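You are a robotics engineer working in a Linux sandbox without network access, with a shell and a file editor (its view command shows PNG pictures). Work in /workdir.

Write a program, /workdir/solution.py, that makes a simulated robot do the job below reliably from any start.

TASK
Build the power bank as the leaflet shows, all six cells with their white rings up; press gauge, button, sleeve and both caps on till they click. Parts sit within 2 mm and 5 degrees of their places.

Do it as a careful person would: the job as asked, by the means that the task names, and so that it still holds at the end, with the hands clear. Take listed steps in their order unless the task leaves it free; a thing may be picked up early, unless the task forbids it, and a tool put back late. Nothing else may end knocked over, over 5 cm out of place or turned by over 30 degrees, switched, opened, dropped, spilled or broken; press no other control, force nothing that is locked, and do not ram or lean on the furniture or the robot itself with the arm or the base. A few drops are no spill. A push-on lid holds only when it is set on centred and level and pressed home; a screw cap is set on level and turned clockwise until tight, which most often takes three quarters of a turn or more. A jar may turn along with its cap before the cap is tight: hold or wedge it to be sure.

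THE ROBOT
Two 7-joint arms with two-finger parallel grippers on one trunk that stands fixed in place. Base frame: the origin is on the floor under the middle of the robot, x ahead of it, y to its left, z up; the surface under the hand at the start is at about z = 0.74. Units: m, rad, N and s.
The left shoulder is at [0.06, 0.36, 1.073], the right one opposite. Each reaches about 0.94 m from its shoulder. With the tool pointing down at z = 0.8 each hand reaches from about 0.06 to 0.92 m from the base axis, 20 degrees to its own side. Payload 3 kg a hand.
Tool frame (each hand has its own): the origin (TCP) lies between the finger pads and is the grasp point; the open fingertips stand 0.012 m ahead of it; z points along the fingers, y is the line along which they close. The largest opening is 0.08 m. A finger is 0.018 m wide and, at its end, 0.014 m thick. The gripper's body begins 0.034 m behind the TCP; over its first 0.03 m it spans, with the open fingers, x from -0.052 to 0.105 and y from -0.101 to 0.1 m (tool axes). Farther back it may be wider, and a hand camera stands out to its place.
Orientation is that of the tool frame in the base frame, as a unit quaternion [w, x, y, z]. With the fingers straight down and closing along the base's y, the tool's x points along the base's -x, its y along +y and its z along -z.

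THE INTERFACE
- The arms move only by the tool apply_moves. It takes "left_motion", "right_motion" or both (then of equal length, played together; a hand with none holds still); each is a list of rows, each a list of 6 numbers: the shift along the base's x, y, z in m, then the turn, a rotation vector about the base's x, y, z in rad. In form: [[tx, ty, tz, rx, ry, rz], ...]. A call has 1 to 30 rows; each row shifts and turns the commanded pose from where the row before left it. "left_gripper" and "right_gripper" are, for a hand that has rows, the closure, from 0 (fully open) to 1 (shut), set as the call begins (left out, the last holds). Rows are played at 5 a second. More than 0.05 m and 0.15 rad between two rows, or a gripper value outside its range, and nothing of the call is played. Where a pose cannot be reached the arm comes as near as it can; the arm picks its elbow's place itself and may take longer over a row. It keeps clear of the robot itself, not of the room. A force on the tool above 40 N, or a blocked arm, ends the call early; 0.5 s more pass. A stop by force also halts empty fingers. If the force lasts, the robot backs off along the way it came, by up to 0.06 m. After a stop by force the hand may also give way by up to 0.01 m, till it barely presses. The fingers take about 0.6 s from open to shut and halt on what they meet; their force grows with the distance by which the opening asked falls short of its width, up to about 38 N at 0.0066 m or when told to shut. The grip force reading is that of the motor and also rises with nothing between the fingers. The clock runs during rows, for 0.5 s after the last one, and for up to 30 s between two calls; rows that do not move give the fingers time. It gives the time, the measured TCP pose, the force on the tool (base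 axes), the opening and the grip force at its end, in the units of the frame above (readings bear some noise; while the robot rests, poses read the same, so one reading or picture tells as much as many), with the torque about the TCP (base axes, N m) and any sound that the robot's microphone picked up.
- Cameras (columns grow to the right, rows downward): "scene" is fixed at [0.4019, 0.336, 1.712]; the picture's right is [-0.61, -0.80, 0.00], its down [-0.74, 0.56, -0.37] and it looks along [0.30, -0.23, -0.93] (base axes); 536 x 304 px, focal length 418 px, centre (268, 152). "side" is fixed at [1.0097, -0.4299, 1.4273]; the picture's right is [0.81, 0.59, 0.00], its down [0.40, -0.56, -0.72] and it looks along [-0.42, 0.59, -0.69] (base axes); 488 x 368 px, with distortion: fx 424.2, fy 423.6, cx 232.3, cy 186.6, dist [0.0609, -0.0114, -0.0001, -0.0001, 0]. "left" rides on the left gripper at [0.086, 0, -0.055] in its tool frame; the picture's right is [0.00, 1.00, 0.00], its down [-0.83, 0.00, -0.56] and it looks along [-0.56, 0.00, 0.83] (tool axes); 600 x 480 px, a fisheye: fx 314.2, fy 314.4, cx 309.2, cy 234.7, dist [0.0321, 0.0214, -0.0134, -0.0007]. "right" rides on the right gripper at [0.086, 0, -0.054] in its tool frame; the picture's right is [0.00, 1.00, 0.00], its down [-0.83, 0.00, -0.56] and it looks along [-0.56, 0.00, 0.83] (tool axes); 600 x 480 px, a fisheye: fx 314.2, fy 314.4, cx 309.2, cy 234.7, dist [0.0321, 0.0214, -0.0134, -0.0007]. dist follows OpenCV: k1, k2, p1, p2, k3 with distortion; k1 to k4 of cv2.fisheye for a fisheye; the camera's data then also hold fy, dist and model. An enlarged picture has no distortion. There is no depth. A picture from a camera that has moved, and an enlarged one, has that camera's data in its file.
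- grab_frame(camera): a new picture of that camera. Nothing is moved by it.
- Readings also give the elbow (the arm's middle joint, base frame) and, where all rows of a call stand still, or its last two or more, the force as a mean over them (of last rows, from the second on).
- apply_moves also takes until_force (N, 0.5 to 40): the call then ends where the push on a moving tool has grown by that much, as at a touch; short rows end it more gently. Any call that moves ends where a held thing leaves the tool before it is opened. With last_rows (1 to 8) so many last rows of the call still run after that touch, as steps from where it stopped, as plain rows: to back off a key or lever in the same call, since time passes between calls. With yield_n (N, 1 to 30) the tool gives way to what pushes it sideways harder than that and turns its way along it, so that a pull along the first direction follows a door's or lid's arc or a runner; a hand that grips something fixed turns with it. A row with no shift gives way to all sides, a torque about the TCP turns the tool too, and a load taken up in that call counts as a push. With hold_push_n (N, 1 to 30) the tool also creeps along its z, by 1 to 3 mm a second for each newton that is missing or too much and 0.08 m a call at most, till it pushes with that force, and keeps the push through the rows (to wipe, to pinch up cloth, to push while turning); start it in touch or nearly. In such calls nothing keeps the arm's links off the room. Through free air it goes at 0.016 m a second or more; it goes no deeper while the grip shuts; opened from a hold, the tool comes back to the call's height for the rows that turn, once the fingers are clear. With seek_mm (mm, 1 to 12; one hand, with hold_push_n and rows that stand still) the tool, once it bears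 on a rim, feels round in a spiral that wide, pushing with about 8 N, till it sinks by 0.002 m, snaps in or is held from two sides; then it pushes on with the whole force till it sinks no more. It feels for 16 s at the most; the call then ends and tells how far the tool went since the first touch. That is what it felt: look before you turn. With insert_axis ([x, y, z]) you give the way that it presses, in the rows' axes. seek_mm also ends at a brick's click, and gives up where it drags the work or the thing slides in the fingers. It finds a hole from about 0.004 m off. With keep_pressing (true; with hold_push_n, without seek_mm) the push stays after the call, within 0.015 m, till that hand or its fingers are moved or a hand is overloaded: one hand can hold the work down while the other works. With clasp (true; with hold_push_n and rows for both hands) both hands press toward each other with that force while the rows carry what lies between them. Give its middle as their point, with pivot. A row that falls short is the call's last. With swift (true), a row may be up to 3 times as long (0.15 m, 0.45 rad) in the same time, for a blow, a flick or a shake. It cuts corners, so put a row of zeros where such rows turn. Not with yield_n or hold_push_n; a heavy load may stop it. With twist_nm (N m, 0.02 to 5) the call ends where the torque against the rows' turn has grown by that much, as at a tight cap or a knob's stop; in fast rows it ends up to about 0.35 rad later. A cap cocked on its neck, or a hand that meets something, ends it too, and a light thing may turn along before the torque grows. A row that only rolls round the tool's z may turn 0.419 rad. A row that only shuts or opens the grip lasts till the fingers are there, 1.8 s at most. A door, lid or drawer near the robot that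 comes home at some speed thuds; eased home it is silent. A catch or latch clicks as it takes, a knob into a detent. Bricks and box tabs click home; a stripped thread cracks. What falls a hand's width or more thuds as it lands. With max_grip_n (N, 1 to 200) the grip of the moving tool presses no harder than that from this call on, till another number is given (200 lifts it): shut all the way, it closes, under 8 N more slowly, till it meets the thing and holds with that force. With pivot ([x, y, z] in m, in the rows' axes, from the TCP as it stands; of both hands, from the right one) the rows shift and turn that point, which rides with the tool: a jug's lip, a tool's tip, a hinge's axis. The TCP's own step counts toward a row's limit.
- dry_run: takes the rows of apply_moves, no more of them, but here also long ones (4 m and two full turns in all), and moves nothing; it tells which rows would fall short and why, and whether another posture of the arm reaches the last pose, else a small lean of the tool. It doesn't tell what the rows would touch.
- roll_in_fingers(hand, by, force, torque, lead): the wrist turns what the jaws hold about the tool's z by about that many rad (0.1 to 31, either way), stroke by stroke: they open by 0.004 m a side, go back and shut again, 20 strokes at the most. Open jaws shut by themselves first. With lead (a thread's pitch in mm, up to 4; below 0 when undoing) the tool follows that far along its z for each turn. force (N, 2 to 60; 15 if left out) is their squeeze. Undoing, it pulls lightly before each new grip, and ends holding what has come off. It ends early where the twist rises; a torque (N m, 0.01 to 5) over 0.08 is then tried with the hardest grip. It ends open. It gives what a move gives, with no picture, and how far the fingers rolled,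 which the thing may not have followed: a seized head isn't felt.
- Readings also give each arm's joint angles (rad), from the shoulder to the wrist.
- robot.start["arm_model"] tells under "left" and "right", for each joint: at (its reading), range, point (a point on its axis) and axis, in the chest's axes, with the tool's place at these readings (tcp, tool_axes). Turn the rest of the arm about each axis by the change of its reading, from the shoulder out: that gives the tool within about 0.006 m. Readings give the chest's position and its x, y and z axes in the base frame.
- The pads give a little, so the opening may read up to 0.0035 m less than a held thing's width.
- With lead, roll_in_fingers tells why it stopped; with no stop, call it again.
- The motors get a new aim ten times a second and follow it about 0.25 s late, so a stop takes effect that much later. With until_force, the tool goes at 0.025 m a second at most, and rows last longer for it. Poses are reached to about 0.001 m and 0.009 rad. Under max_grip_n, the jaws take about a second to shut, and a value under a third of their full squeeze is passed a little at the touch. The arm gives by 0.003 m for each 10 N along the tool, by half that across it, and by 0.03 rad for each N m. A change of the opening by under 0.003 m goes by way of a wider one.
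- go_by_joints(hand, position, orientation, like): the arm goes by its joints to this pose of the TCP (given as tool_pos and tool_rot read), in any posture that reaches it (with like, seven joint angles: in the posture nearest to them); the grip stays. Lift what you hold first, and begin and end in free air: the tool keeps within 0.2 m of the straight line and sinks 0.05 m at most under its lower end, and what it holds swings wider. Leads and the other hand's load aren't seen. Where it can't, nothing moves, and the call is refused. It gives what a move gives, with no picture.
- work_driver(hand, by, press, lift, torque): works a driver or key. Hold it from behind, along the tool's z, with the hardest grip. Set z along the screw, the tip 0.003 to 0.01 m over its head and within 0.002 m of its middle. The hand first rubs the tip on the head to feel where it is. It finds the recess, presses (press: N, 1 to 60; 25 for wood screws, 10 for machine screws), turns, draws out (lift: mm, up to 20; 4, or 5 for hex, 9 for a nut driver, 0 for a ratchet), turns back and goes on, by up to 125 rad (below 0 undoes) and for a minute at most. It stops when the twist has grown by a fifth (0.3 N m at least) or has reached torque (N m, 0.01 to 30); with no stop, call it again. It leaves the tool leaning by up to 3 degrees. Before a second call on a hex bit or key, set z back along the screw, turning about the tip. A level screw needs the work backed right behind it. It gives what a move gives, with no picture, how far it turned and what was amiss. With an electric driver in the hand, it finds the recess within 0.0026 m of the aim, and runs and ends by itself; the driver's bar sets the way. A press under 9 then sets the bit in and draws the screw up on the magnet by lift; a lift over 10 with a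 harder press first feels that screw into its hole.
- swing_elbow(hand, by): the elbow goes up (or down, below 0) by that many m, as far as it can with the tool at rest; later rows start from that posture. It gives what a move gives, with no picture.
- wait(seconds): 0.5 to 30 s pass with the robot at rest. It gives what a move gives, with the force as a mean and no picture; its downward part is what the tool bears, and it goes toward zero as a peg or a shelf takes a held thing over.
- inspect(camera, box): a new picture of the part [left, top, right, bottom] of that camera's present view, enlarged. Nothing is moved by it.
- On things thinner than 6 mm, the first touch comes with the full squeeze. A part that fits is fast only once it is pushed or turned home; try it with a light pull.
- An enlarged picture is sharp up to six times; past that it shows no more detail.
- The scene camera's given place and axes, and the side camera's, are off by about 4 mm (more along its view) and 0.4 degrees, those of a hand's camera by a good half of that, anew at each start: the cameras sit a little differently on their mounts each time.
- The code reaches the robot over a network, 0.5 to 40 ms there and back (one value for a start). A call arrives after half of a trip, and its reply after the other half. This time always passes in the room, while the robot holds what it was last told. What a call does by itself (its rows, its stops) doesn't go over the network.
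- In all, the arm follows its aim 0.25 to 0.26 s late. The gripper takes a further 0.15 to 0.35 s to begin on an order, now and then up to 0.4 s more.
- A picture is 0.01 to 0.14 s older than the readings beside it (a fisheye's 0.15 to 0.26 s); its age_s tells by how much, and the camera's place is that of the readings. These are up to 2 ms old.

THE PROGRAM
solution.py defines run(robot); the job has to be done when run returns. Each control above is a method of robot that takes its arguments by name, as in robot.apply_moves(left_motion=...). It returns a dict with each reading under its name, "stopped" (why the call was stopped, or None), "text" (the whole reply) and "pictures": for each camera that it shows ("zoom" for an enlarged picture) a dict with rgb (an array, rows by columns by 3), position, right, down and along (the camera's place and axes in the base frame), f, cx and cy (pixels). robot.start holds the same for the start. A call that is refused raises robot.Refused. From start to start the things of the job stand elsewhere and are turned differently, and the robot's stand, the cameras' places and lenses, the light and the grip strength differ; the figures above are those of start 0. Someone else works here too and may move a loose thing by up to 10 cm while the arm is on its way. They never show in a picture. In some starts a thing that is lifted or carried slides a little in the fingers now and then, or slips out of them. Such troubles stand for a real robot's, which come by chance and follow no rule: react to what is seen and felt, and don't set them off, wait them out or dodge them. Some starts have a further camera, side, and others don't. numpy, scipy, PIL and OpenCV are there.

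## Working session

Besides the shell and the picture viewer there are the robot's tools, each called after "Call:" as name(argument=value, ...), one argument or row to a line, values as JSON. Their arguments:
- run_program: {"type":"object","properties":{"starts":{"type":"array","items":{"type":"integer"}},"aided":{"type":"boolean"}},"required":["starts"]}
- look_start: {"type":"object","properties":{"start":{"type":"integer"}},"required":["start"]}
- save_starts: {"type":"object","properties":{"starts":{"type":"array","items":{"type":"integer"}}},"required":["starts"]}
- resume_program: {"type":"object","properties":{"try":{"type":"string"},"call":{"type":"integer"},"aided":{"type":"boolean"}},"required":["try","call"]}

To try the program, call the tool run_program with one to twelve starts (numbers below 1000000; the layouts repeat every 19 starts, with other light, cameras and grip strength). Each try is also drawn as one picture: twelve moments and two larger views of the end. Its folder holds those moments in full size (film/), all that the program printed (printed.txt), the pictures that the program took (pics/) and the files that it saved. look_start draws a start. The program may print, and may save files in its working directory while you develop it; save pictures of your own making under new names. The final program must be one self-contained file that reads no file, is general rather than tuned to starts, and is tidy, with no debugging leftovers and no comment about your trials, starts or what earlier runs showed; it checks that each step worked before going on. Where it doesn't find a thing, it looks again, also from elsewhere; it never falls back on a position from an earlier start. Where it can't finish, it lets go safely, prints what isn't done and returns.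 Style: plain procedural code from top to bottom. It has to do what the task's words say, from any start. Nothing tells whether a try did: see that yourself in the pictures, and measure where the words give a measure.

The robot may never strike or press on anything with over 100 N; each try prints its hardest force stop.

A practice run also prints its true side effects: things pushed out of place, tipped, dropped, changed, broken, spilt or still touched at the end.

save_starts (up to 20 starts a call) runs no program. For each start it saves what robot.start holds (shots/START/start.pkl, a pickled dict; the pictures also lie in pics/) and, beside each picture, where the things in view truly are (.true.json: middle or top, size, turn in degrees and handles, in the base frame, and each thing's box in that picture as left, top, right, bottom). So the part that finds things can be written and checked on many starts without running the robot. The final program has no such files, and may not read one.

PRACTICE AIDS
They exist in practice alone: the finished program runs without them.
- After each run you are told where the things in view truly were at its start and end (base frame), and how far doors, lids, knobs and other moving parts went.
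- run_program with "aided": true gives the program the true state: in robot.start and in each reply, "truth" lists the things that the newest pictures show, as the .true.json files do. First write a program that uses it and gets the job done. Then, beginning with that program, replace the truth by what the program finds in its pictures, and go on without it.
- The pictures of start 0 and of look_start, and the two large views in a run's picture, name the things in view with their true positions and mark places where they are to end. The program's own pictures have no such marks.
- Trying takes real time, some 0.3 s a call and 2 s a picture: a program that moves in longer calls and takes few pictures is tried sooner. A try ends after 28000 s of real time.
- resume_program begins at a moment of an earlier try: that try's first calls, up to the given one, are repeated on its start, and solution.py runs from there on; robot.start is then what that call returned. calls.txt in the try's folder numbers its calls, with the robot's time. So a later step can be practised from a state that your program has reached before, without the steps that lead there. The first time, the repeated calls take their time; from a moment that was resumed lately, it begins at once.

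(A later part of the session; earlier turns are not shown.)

```bash
cd /workdir; ls; ls dev src; wc -l src/*; cat build.sh; cat dev/trace.py; cat dev/hooks.py
```

```text
__pycache__
build.sh
dev
pics
runs
shots
solution.py
src
start0
dev:
c1.py
d2.py
d3.py
d4.py
d5.py
dims.py
e1.py
e10.py
e11.py
e12.py
e13.py
e14.py
e2.py
e3.py
e4.py
e5.py
e6.py
e7.py
e8.py
e9.py
f1.py
f2.py
f3.py
f4.py
f5.py
f6.py
g1.py
g2.py
g3.py
g4.py
g5.py
g6.py
hooks.py
lay.py
lg.sh
lib.py
m1.py
m2.py
meas.py
mont.py
mounts.pkl
moved.py
mv.sh
o1.py
opt.py
pf.py
s1.py
t1.py
t2.py
t3.py
t4.py
t5.py
t6.py
t7.py
trace.py
v1.py
v2.py
x1.py
x2.py
x3.py
xlib.py

src:
p1_geometry.py
p2_shapes.py
p3_arms.py
p4_fit.py
p5_find.py
p6_plan.py
p7_act.py
p8_run.py
   100 src/p1_geometry.py
   203 src/p2_shapes.py
   248 src/p3_arms.py
   251 src/p4_fit.py
   395 src/p5_find.py
   329 src/p6_plan.py
   320 src/p7_act.py
   156 src/p8_run.py
  2002 total
#!/bin/sh
cd /workdir; cat src/p*.py "$@" > solution.py; python3 -m py_compile solution.py


import sys, os, traceback
TR = dict(n=0, truth=[], views=[], depth=0, quiet=0, pics=0, t=0.0, t0=time.time(), lim=99)
def log(*a):
    with open('log.txt', 'a') as f: print('%4d %6.1f' % (TR['n'], TR['t']), '  ' * TR['depth'] + ' '.join(str(x) for x in a), file=f)
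def caller():
    f = sys._getframe(2); names = []
    while f and len(names) < 4:
        n = f.f_code.co_name
        if n not in ('f', 'w', 'send', 'play', '<listcomp>', 'run', 'run0', 'build', '<module>', 'do_step') and f.f_globals is globals(): names.append(n)
        f = f.f_back
    return '<'.join(names)
class Spy:
    def __init__(s, r): s.r = r; s.start = r.start; s.Refused = r.Refused
    def __getattr__(s, n):
        def f(**k):
            try: r = getattr(s.r, n)(**k)
            except s.Refused as e:
                log('REFUSED', n, str(e)[:200]); raise
            TR['n'] += 1; TR['t'] = r.get('time', TR['t'])
            if r.get('truth'): TR['truth'] = r['truth']
            if n != 'inspect':
                h = k.get('hand') or ('left' if 'left_motion' in k else 'right'); w, x, y, z = r[h + '_tool_rot']
                T = pose(r[h + '_tool_pos'], Rotation.from_quat([x, y, z, w]).as_matrix()) @ pose(rotation=DOWN)
                extra = [l for l in r['text'].split('\n') if not l.startswith(('left_', 'right_', 'time', 'chest', 'truth', 'left joints', 'right joints')) and l.strip()]
                with open('moves.txt', 'a') as o:
                    print('%4d %6.1f' % (TR['n'], TR['t']), h[0], caller(), len(k.get(h + '_motion', [])), desc(T), 'F', np.array(r[h + '_contact_force']), 'gap %.1f/%.0f' % (r[h + '_finger_gap'] * 1e3, r[h + '_finger_force']), ' | '.join(extra)[:160], file=o)
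                for l in extra:
                    if 'heard' in l: log('##', l)
            return r
        return f
def near_truth(th):
    c = [w for w in true_things(TR['truth']) if w['name'] == th['name']]
    if not c: return ''
    w = min(c, key=lambda w: norm(middle(w) - middle(th)))
    return 'err %s yaw %.1f T%d' % (np.round((middle(th) - middle(w)) * 1e3, 1), np.degrees(wrapped(2 * (yaw_of(th['pose']) - yaw_of(w['pose']))) / 2), w['tilt'])
def dump_views(tag, things):
    for v in TR['views']:
        TR['pics'] += 1; name = 'v/%04d_%s' % (v['call'], tag.replace(' ', ''))
        cv2.imwrite(name + '.jpg', draw(v, v.get('drawn', things), ()) if 'img' not in v else v['img'], [cv2.IMWRITE_JPEG_QUALITY, 85])
        if KEEP: pickle.dump(dict(view={k: x for k, x in v.items() if k in ('rgb', 'f', 'centre', 'hand', 'gap', 'tool')}, mount=STATE['mount'], given=STATE['given_mount'], white=STATE['white'], poses=[(t['name'], t['pose']) for t in STATE['things']], before=v['before'], truth=v['truth']), open(name + '.pkl', 'wb'))
    TR['views'] = []
KEEP = True
def wrap(name, after=None, quiet=False):
    g = globals()[name]
    def w(*a, **k):
        TR['quiet'] += quiet; TR['depth'] += 1; c0 = time.process_time(); r = None
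        try:
            r = g(*a, **k); return r
        except Trouble as e:
            log('TROUBLE in', name, e); raise
        finally:
            TR['quiet'] -= quiet; TR['depth'] -= 1
            try:
                if after: after(r, time.process_time() - c0, *a, **k)
            except Exception: log(traceback.format_exc())
    globals()[name] = w
def a_shoot(r, dt, *a):
    if r is None: return
    r['call'] = TR['n']
    if not TR['quiet'] or TR.get('survey'):
        r['before'] = [(t['name'], t['pose']) for t in STATE['things']]; r['truth'] = TR['truth']; (TR['survey'] if TR['quiet'] else TR['views']).append(r)
def a_refine(r, dt, group, views, radii, others=(), slack=LOOSE, *a, **k):
    if TR['quiet'] or r is None: return
    nm = [n for n in ('LOOSE', 'NEAR', 'LEVEL', 'STEADY', 'ASKEW', 'IN_GRIP', 'SLID') if n in globals() and globals()[n] is slack]
    log('refine', '+'.join(t['name'] for t in group)[:30], [v.get('call') for v in views], nm[0] if nm else '', 's=%.2f n=%.0f' % (r, group[0].get('marks', 0)), desc(group[0]['pose']))
    if group[0]['name'] != 'fingers':
        for v in views:
            v.setdefault('last', {}).update({t['name'] + (str(np.round(t['pose'][:2, 3] * 50)) if t['name'] == 'cell' else ''): dict(t) for t in group})
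def a_plan(r, dt, step):
    if r: log('PLAN', step['name'], ':', r['thing']['name'], r['hand'], 'seat' if 'seat' in r else 'stage', 'cost %.1f' % r['cost'], 'from', desc(r['thing']['pose']), 'to', desc(r['goal']), 'w %.0f' % (r['grip']['width'] * 1e3), 'm', r['margin'], 'tool', desc(grip_frame(r) @ pose(rotation=DOWN)), '%.1fs' % dt)
def flush(tag, things):
    for v in TR['views']: v['drawn'] = things
    dump_views(tag, things)
def a_thing(tag):
    def f(r, dt, *a):
        plan = [x for x in a if isinstance(x, dict) and 'thing' in x][0]; th = plan['thing']
        log(tag.upper(), th['name'], desc(th['pose']), near_truth(th), 'flat' if th.get('flat') else '', '' if r is None or tag == 'aim' else r, '%.1fs' % dt)
        for v in TR['views']: v['drawn'] = list(v.get('last', {}).values())
        dump_views(tag + '_' + th['name'], [])
    return f
def a_grip(r, dt, *a, **k):
    h = STATE['held']
    if h: log('grip', desc(h['grip'] @ pose(rotation=DOWN)))
def a_survey(r, dt):
    log('SURVEY %.0fs' % dt, len(STATE['things']))
    for t in STATE['things']: log('   ', t['name'], desc(t['pose']), '%.2f' % t.get('score', 0))
    pickle.dump(dict(V=[{k: x for k, x in v.items() if k in ('rgb', 'f', 'centre', 'hand', 'gap', 'tool')} for v in TR['survey'][1:]], mount=STATE['mount'], given=STATE['given_mount'], truth=[t for v in TR['survey'][1:] for t in v['truth']], stack=[(t['name'], t['pose']) for t in STATE['stack']]), open('survey%d.pkl' % TR['n'], 'wb')) if KEEP and STATE['surveys'] > 1 else 0
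    TR['survey'] = [0]
TR['survey'] = [0]
wrap('shoot', a_shoot); wrap('refine', a_refine); wrap('next_transfer', a_plan, True); wrap('survey', a_survey, True); wrap('check_grip', a_grip)
wrap('choose_pose', lambda r, dt, th, *a: log('choose', th['name'], desc(th['pose'])) if not TR['quiet'] else 0, True)
for _n in ('examine', 'take', 'aim', 'sits_right', 'insert'): wrap(_n, a_thing(_n))
for _n in ('feel_in', 'press_home', 'square_up', 'let_go', 'set_down', 'clear_hands'):
    wrap(_n, lambda r, dt, *a, _n=_n: log(_n, 'done', r if r is not None else ''))
def light(x):
    if isinstance(x, dict):
        for k in ('pyramid', 'flat', 'last', 'drawn'):
            if 'rgb' in x: x.pop(k, 0)
    return x
do_step0 = do_step
def do_step(step):
    if step.get('no', 0) >= TR['lim']: raise KeyboardInterrupt
    for t in STATE['things']:
        for v in t.get('views', []): light(v)
    S = {k: v for k, v in STATE.items() if k not in ('robot', 'reply', 'tried')}
    shapes = [(t, t.pop('shape')) for t in {id(t): t for t in STATE['things'] + STATE['stack']}.values()]
    try: pickle.dump((S, step['no']), open('state%d.pkl' % TR['n'], 'wb'))
    finally:
        for t, s in shapes: t['shape'] = s
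    log('==== STEP', step['no'], step['name'], 'real %.0f' % (time.time() - TR['t0']))
    return do_step0(step)
steps0 = leaflet_steps
def leaflet_steps(): return [dict(s, no=i) for i, s in enumerate(steps0())]
def print(*a, **k):
    import builtins
    if 'file' in k: return builtins.print(*a, **k)
    log('>>', *a)
    if 'in place' not in str(a[0]): builtins.print(*a)
run0 = run
RESUME = None
def run(robot):
    os.makedirs('v', exist_ok=True); robot = Spy(robot)
    try:
        if RESUME:
            S, no = pickle.load(open('/workdir/runs/%s/state%d.pkl' % RESUME, 'rb')); STATE.update(S, robot=robot, reply=robot.start); TR['n'] = RESUME[1]
            for t in STATE['things'] + STATE['stack']: t['shape'] = new_thing(t['name'], None)['shape']
            if 'left_tool_pos' not in robot.start: STATE['reply'] = robot.wait(seconds=0.5)
            left = build(leaflet_steps()[no:]); clear_hands(); print('left', len(left))
        else: run0(robot)
    except KeyboardInterrupt: print('limit')
    except Exception:
        log(traceback.format_exc()); raise
    finally: log('END real %.0f' % (time.time() - TR['t0']))


import pickle, time
np.set_printoptions(suppress=True, precision=2, linewidth=200)
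NAMES={'case foot':'foot','green contact board':'green','grey cell spacer':'grey','red cell spacer':'red','round cell':'cell','yellow contact board':'yellow','blue power board':'blue','charge gauge':'gauge','orange button':'button','case sleeve':'sleeve','top cap':'top cap'}
def true_things(truth):
    out=[]
    for t in truth:
        name=NAMES.get(t['name'],'dust cap' if 'dust' in t['name'] else None)
        if name is None: continue
        th=new_thing(name,pose((0,0,0),yawed(np.radians(t['yaw'])))); th['pose'][:3,3]=np.array(t['centre'])-th['shape']['middle']; th['tilt']=t['tilt']; out.append(th)
    return out
def draw(view,things,others=(),gamma=0.6):
    im=np.ascontiguousarray((255*(view['rgb'][:,:,::-1]/255.)**gamma).astype(np.uint8))
    for th in things:
        m=edge_marks(th,view,others)
        if len(m):
          for p in edge_lines(th['pose'],m,view)[1]: cv2.circle(im,(int(p[0]*16),int(p[1]*16)),10,(0,255,0) if th['name'] not in('green',) else (255,0,255),-1,cv2.LINE_AA,4)
    return im
def desc(P):
    return '(%.2f %.2f %.2f) yaw %.2f tilt %.2f'%(*(P[:3,3]*1e3),np.degrees(yaw_of(P)),np.degrees(tilt_of(P)))
```

```bash
cd /workdir; cat src/p1*.py src/p3*.py
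```

```text
"""Builds the power bank of the leaflet with the two arms and their hand cameras.

Lengths are in metres, except in the tables of shapes, which are in millimetres.
Poses are 4 x 4 matrices in the base frame. A part's own frame has its origin in the
middle of its underside, x across it, y along it and z up.
"""
from functools import lru_cache

import cv2
import numpy as np
from scipy.ndimage import maximum_filter1d
from scipy.spatial.transform import Rotation

MM = 0.001
TABLE_Z = 0.74
HANDS = ("left", "right")
UP = np.array([0.0, 0.0, 1.0])
DOWN = np.diag([-1.0, 1.0, -1.0])
RANDOM = np.random.default_rng(1)

STATE = {}


class Trouble(Exception):
    """A step didn't work; the caller may look again and repeat it."""


# ---------------------------------------------------------------- poses

def turn(vector):
    return Rotation.from_rotvec(vector).as_matrix()


def yawed(angle):
    c, s = np.cos(angle), np.sin(angle)
    return np.array([[c, -s, 0.0], [s, c, 0.0], [0.0, 0.0, 1.0]])


def rotvec(matrix):
    return Rotation.from_matrix(matrix).as_rotvec()


def pose(position=(0, 0, 0), rotation=np.eye(3)):
    result = np.eye(4)
    result[:3, :3] = rotation
    result[:3, 3] = position
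    return result


def inverse(frame):
    return pose(-frame[:3, 3] @ frame[:3, :3], frame[:3, :3].T)


def into(frame, points):
    """Points of the base frame, given in that frame."""
    return (points - frame[:3, 3]) @ frame[:3, :3]


def out_of(frame, points):
    """Points of that frame, given in the base frame."""
    return points @ frame[:3, :3].T + frame[:3, 3]


def shifted(frame, offset):
    return pose(frame[:3, 3] + offset, frame[:3, :3])


def norm(vectors):
    return np.sqrt(np.einsum("...i,...i", vectors, vectors))


def unit(vectors):
    return vectors / np.maximum(norm(vectors), 1e-12)[..., None]


def wrapped(angle):
    return (angle + np.pi) % (2 * np.pi) - np.pi


def swing(start, end):
    """The shortest rotation, as a vector, that takes one direction into another."""
    axis = np.cross(start, end)
    if norm(axis) < 1e-9:
        axis = np.cross(start, [0.6, 0.8, 0.0]) * 1e-9
    return unit(axis) * np.arctan2(norm(axis), start @ end)


def tilt_of(frame):
    return np.arccos(np.clip(frame[2, 2], -1, 1))


def yaw_of(frame):
    level = turn(swing(frame[:3, 2], UP)) @ frame[:3, :3]
    return np.arctan2(level[1, 0], level[0, 0])


def grid(*axes):
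    return np.stack(np.meshgrid(*axes, indexing="ij"), -1).reshape(-1, len(axes))


# ---------------------------------------------------------------- the arms

SHOULDER = {"left": np.array([0.06, 0.36, 1.073]), "right": np.array([0.06, -0.36, 1.073])}
SIDE = {"left": 1.0, "right": -1.0}
HOME = {hand: pose([0.40, SIDE[hand] * 0.45, 1.02], DOWN) for hand in HANDS}
UPPER_ARM, FOREARM, WRIST_OFFSET, WRIST_RADIUS = 0.3266, 0.3928, 0.088, 0.06
EASY_POSTURE = [0.0, -0.57, -0.2, 2.75, -0.15, 0.95, -0.15]
STILL = [0.0] * 6


def other(hand):
    return "right" if hand == "left" else "left"


def reading(hand, name):
    return np.array(STATE["reply"][f"{hand}_{name}"])


def tool(hand):
    w, x, y, z = reading(hand, "tool_rot")
    return pose(reading(hand, "tool_pos"), Rotation.from_quat([x, y, z, w]).as_matrix())


def arm_shape(hand, frames):
    """For tool poses: the place of the flange, that of the wrist, and the direction of the forearm."""
    along = frames[..., :3, 2]
    wrist = flange = frames[..., :3, 3] - 0.207 * along
    for _ in range(5):
        span = wrist - SHOULDER[hand]
        distance, out = norm(span), unit(span)
        cosine = (FOREARM ** 2 + distance ** 2 - UPPER_ARM ** 2) / (2 * FOREARM * distance)
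        dip = (np.arccos(np.clip(cosine, -1, 1)) + 0.2116)[..., None]
        forearm = out * np.cos(dip) - unit(UP - out * out[..., 2:]) * np.sin(dip)
        wrist = flange - WRIST_OFFSET * unit(forearm - along * np.sum(forearm * along, -1, keepdims=True))
    return flange, wrist, forearm


def strain(hand, frames):
    """How hard tool poses are for an arm: under 1 where it is at ease, infinite where they are out of its reach."""
    flange, wrist, forearm = arm_shape(hand, frames)
    along, ahead, across = frames[..., :3, 2], -frames[..., :3, 0], flange - wrist
    roll = wrapped(0.785 - SIDE[hand] * np.arctan2(np.sum(np.cross(across, ahead) * along, -1), np.sum(across * ahead, -1)))
    distance, bend = norm(wrist - SHOULDER[hand]), np.sum(forearm * along, -1)
    effort = 1.5 * (np.abs(roll) > 2.62) + (bend > 0.97) + (distance > 0.714) + 15 * np.maximum(distance - 0.66, 0)
    return np.where((distance < 0.719) & (distance > 0.3), effort, np.inf)


def wrist_points(hand, frames):
    """For tool poses: where the middles of the wrist and of the forearm's end may be, whichever way the wrist bends."""
    flange, wrist, forearm = arm_shape(hand, frames)
    along, out = frames[..., :3, 2], unit((flange - SHOULDER[hand]) * [1, 1, 0])
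    across = out - (along - UP) * np.sum(out * along, -1, keepdims=True) / (1 - along[..., 2:])
    return np.stack([flange, wrist, wrist - 0.1 * forearm, flange - WRIST_OFFSET * across], -2)


def tool_angles(hand, frame):
    """The tool's lean from straight down, and its yaw counted the way the last joint has to turn."""
    lean = swing(-UP, frame[:3, 2])
    level = turn(-lean) @ frame[:3, :3] @ DOWN
    out = frame[:3, 3] - SHOULDER[hand]
    middle = np.arctan2(out[1], out[0]) - SIDE[hand] * 0.785
    return lean, middle + wrapped(np.arctan2(level[1, 0], level[0, 0]) - middle)


def between(hand, start, goal, stride=0.04, twist=0.14):
    """Tool poses that lead from one pose to another, the last one included."""
    (lean0, yaw0), (lean1, yaw1) = tool_angles(hand, start), tool_angles(hand, goal)
    shift = goal[:3, 3] - start[:3, 3]
    count = int(np.ceil(max(norm(shift) / stride, (abs(yaw1 - yaw0) + norm(lean1 - lean0)) / twist, 1)))
    return [pose(start[:3, 3] + part * shift,
                 turn(lean0 + part * (lean1 - lean0)) @ yawed(yaw0 + part * (yaw1 - yaw0)) @ DOWN)
            for part in np.arange(1, count + 1) / count]


def rows_through(start, frames):
    rows = []
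    for frame in frames:
        rows.append(np.r_[frame[:3, 3] - start[:3, 3], rotvec(frame[:3, :3] @ start[:3, :3].T)])
        start = frame
    return rows


def note(reply):
    """Keeps the readings of a reply, and counts the joints that have snapped together and not popped apart."""
    sounds = " ".join(line for line in reply["text"].splitlines() if "heard" in line)
    STATE["clicks"] += sounds.count("snap") - sounds.count("pop")
    if "left_tool_pos" in reply:
        STATE["reply"] = reply
    return reply


def reaches(hand, goals):
    """Whether the arm can go through these poses from where it is."""
    frames = [STATE["aim"][hand]]
    for goal in goals:
        frames += between(hand, frames[-1], goal, 0.2, 0.7)
    rows = [row.tolist() for row in rows_through(frames[0], frames[1:])][:30]
    return "fall short" not in STATE["robot"].dry_run(**{f"{hand}_motion": rows})["text"]


def send(hand, rows, opening=None, **options):
    """Plays rows, and keeps track of the pose that the arm was last told to take and of what it holds."""
    if opening is not None:
        options[f"{hand}_gripper"] = float(np.clip(1 - opening / 0.08, 0, 1))
    options[f"{hand}_motion"] = [[float(value) for value in row] for row in rows]
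    reply = note(STATE["robot"].apply_moves(**options))
    now, aims = tool(hand), [STATE["aim"][hand]]
    for row in np.repeat(np.array(rows) / 10, 10, 0):
        aims.append(pose(aims[-1][:3, 3] + row[:3], turn(row[3:]) @ aims[-1][:3, :3]))
    aim = min(aims[::-1], key=lambda each: norm(each[:3, 3] - now[:3, 3])) if reply["stopped"] else aims[-1]
    shift, twist = now[:3, 3] - aim[:3, 3], rotvec(now[:3, :3] @ aim[:3, :3].T)
    weight = 1.0 if norm(shift) > 2.5 * MM or norm(twist) > 0.03 else 0.25
    if not reply["stopped"] and norm(reading(hand, "contact_force")) > 6:
        weight = 0.0
    STATE["aim"][hand] = pose(aim[:3, 3] + weight * shift, turn(weight * twist) @ aim[:3, :3])
    held = STATE["held"]
    if held and held["hand"] == hand:
        held["thing"]["pose"] = now @ held["grip"]
        if reading(hand, "finger_gap") < max(held["width"] - 6 * MM, held["width"] / 4):
            STATE.update(held=None, unsure=True)
            raise Trouble(f"the {held['thing']['name']} is not between the fingers")
    return reply["stopped"]


def play(hand, rows, opening=None, **options):
    """Plays any number of rows, up to a stop, and tells what stopped them."""
    for first in range(0, len(rows), 30):
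        stopped = send(hand, rows[first:first + 30], opening if first == 0 else None, **options)
        if stopped:
            return stopped
    return None


def is_at(hand, goal, distance=3 * MM, angle=0.03):
    miss = inverse(goal) @ tool(hand)
    return norm(miss[:3, 3]) < distance and norm(rotvec(miss[:3, :3])) < angle


def move(hand, legs, stride=0.04, opening=None, **options):
    """Goes through the legs, each a list of poses, with a pause after each, and checks that the tool got to the end."""
    for _ in range(3):
        rows, frames = [], [STATE["aim"][hand]]
        for leg in legs:
            frames = frames[-1:]
            for goal in leg:
                frames += between(hand, frames[-1], goal, stride)
            rows += rows_through(frames[0], frames[1:]) + [STILL]
        stopped = play(hand, rows + [STILL], opening, **options)
        if stopped:
            STATE["unsure"] = True
            raise Trouble(f"the {hand} arm was stopped: {stopped}")
        if is_at(hand, frames[-1]):
            return
        if not is_at(hand, frames[-1], 0.03, 0.2):
            break
        legs, opening = [frames[-1:]], None
    raise Trouble(f"the {hand} arm fell short")


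def settle(hand, goal, across, height):
    """Brings the tool within these distances of a pose close by, in small steps."""
    for _ in range(14):
        now = tool(hand)
        shift, twist = goal[:3, 3] - now[:3, 3], rotvec(goal[:3, :3] @ now[:3, :3].T)
        if np.abs(shift[:2]).max() < across and abs(shift[2]) < height and abs(twist[2]) < across / 0.04:
            break
        send(hand, [0.6 * np.r_[shift, twist], STILL])


def lower(hand, depth, force, stride=0.8 * MM):
    """Goes down by that much at the most, till the push has grown by that force; tells whether it has."""
    count = int(np.ceil(max(depth, 0.1 * MM) / stride))
    return bool(play(hand, [[0, 0, -max(depth, 0) / count, 0, 0, 0]] * count + [STILL] * 2, until_force=force))


def bear_down(hand, limit, floor=0.0):
    """Pushes down in small steps, giving way sideways, till a click, that force or that height of the tool."""
    clicks = STATE["clicks"]
    for _ in range(30):
        force = reading(hand, "contact_force")
        if STATE["clicks"] != clicks or force[2] > limit or tool(hand)[2, 3] < floor:
            return
        send(hand, [[*(0.1 * MM * force[:2]), -0.6 * MM, 0, 0, 0], STILL])


def is_wound(hand):
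    """Whether the arm has wound itself far round about its upper arm or its forearm."""
    return np.abs(reading(hand, "joint angles")[[0, 2, 4]]).max() > 1.8


def unwind(hand):
    """Brings an arm to its waiting place in an easy posture."""
    note(STATE["robot"].go_by_joints(hand=hand, position=HOME[hand][:3, 3].tolist(), orientation=[0, 0, 1, 0],
                                     like=EASY_POSTURE))
    STATE["aim"][hand] = tool(hand)


# ---------------------------------------------------------------- the cameras

def camera_frame(picture):
    axes = np.array([picture["right"], picture["down"], picture["along"]]).T
    return pose(picture["position"], Rotation.from_matrix(axes).as_matrix())


def lens_pixels(hand, frame, points):
    """Where points lie in the whole picture of a hand camera with the tool at that pose."""
    lens = STATE["lens"][hand]
    local = into(frame @ STATE["mount"][hand], points)
    radius = np.maximum(norm(local[:, :2]), 1e-9)
    angle = np.arctan2(radius, local[:, 2])
    if lens.get("model") == "fisheye":
        spread = angle * (1 + sum(k * angle ** (2 * i + 2) for i, k in enumerate(lens["dist"])))
    else:
        spread = np.tan(np.minimum(angle, 1.4))
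    return [lens["cx"], lens["cy"]] + lens["f"] * local[:, :2] * (spread / radius)[:, None]


def shoot(hand, points):
    """An enlarged picture of the region of these points."""
    pixels = lens_pixels(hand, tool(hand), points)
    size = STATE["lens"][hand]["rgb"].shape[1::-1]
    low, high = pixels.min(0), pixels.max(0)
    grow = np.maximum(100 - (high - low), 0) / 2
    low, high = np.maximum(low - grow, 0), np.minimum(high + grow, size)
    if (high - low).min() < 30:
        raise Trouble(f"the {hand} camera doesn't see the place")
    box = [int(value) for value in np.r_[low, high]]
    picture = note(STATE["robot"].inspect(camera=hand, box=box))["pictures"]["zoom"]
    return {"rgb": picture["rgb"], "f": picture["f"], "centre": np.array([picture["cx"], picture["cy"]]),
            "hand": hand, "gap": float(reading(hand, "finger_gap")),
            "tool": camera_frame(picture) @ inverse(STATE["given_mount"][hand])}


def look(hand, things, margin=6 * MM):
    return shoot(hand, np.vstack([corners(thing) + margin * unit(corners(thing) - middle(thing)) for thing in things]))


def begin(robot):
    STATE.clear()
    STATE.update(robot=robot, reply=robot.start, aim={}, lens={}, mount={}, given_mount={}, white={}, clicks=0,
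                 surveys=0, things=[], stack=[], held=None, hand="left", unsure=True, mistakes=[], failures=[])
    for hand in HANDS:
        picture = robot.start["pictures"].get(hand) or robot.grab_frame(camera=hand)["pictures"][hand]
        STATE["aim"][hand] = tool(hand)
        STATE["lens"][hand] = picture
        STATE["mount"][hand] = STATE["given_mount"][hand] = inverse(tool(hand)) @ camera_frame(picture)
```

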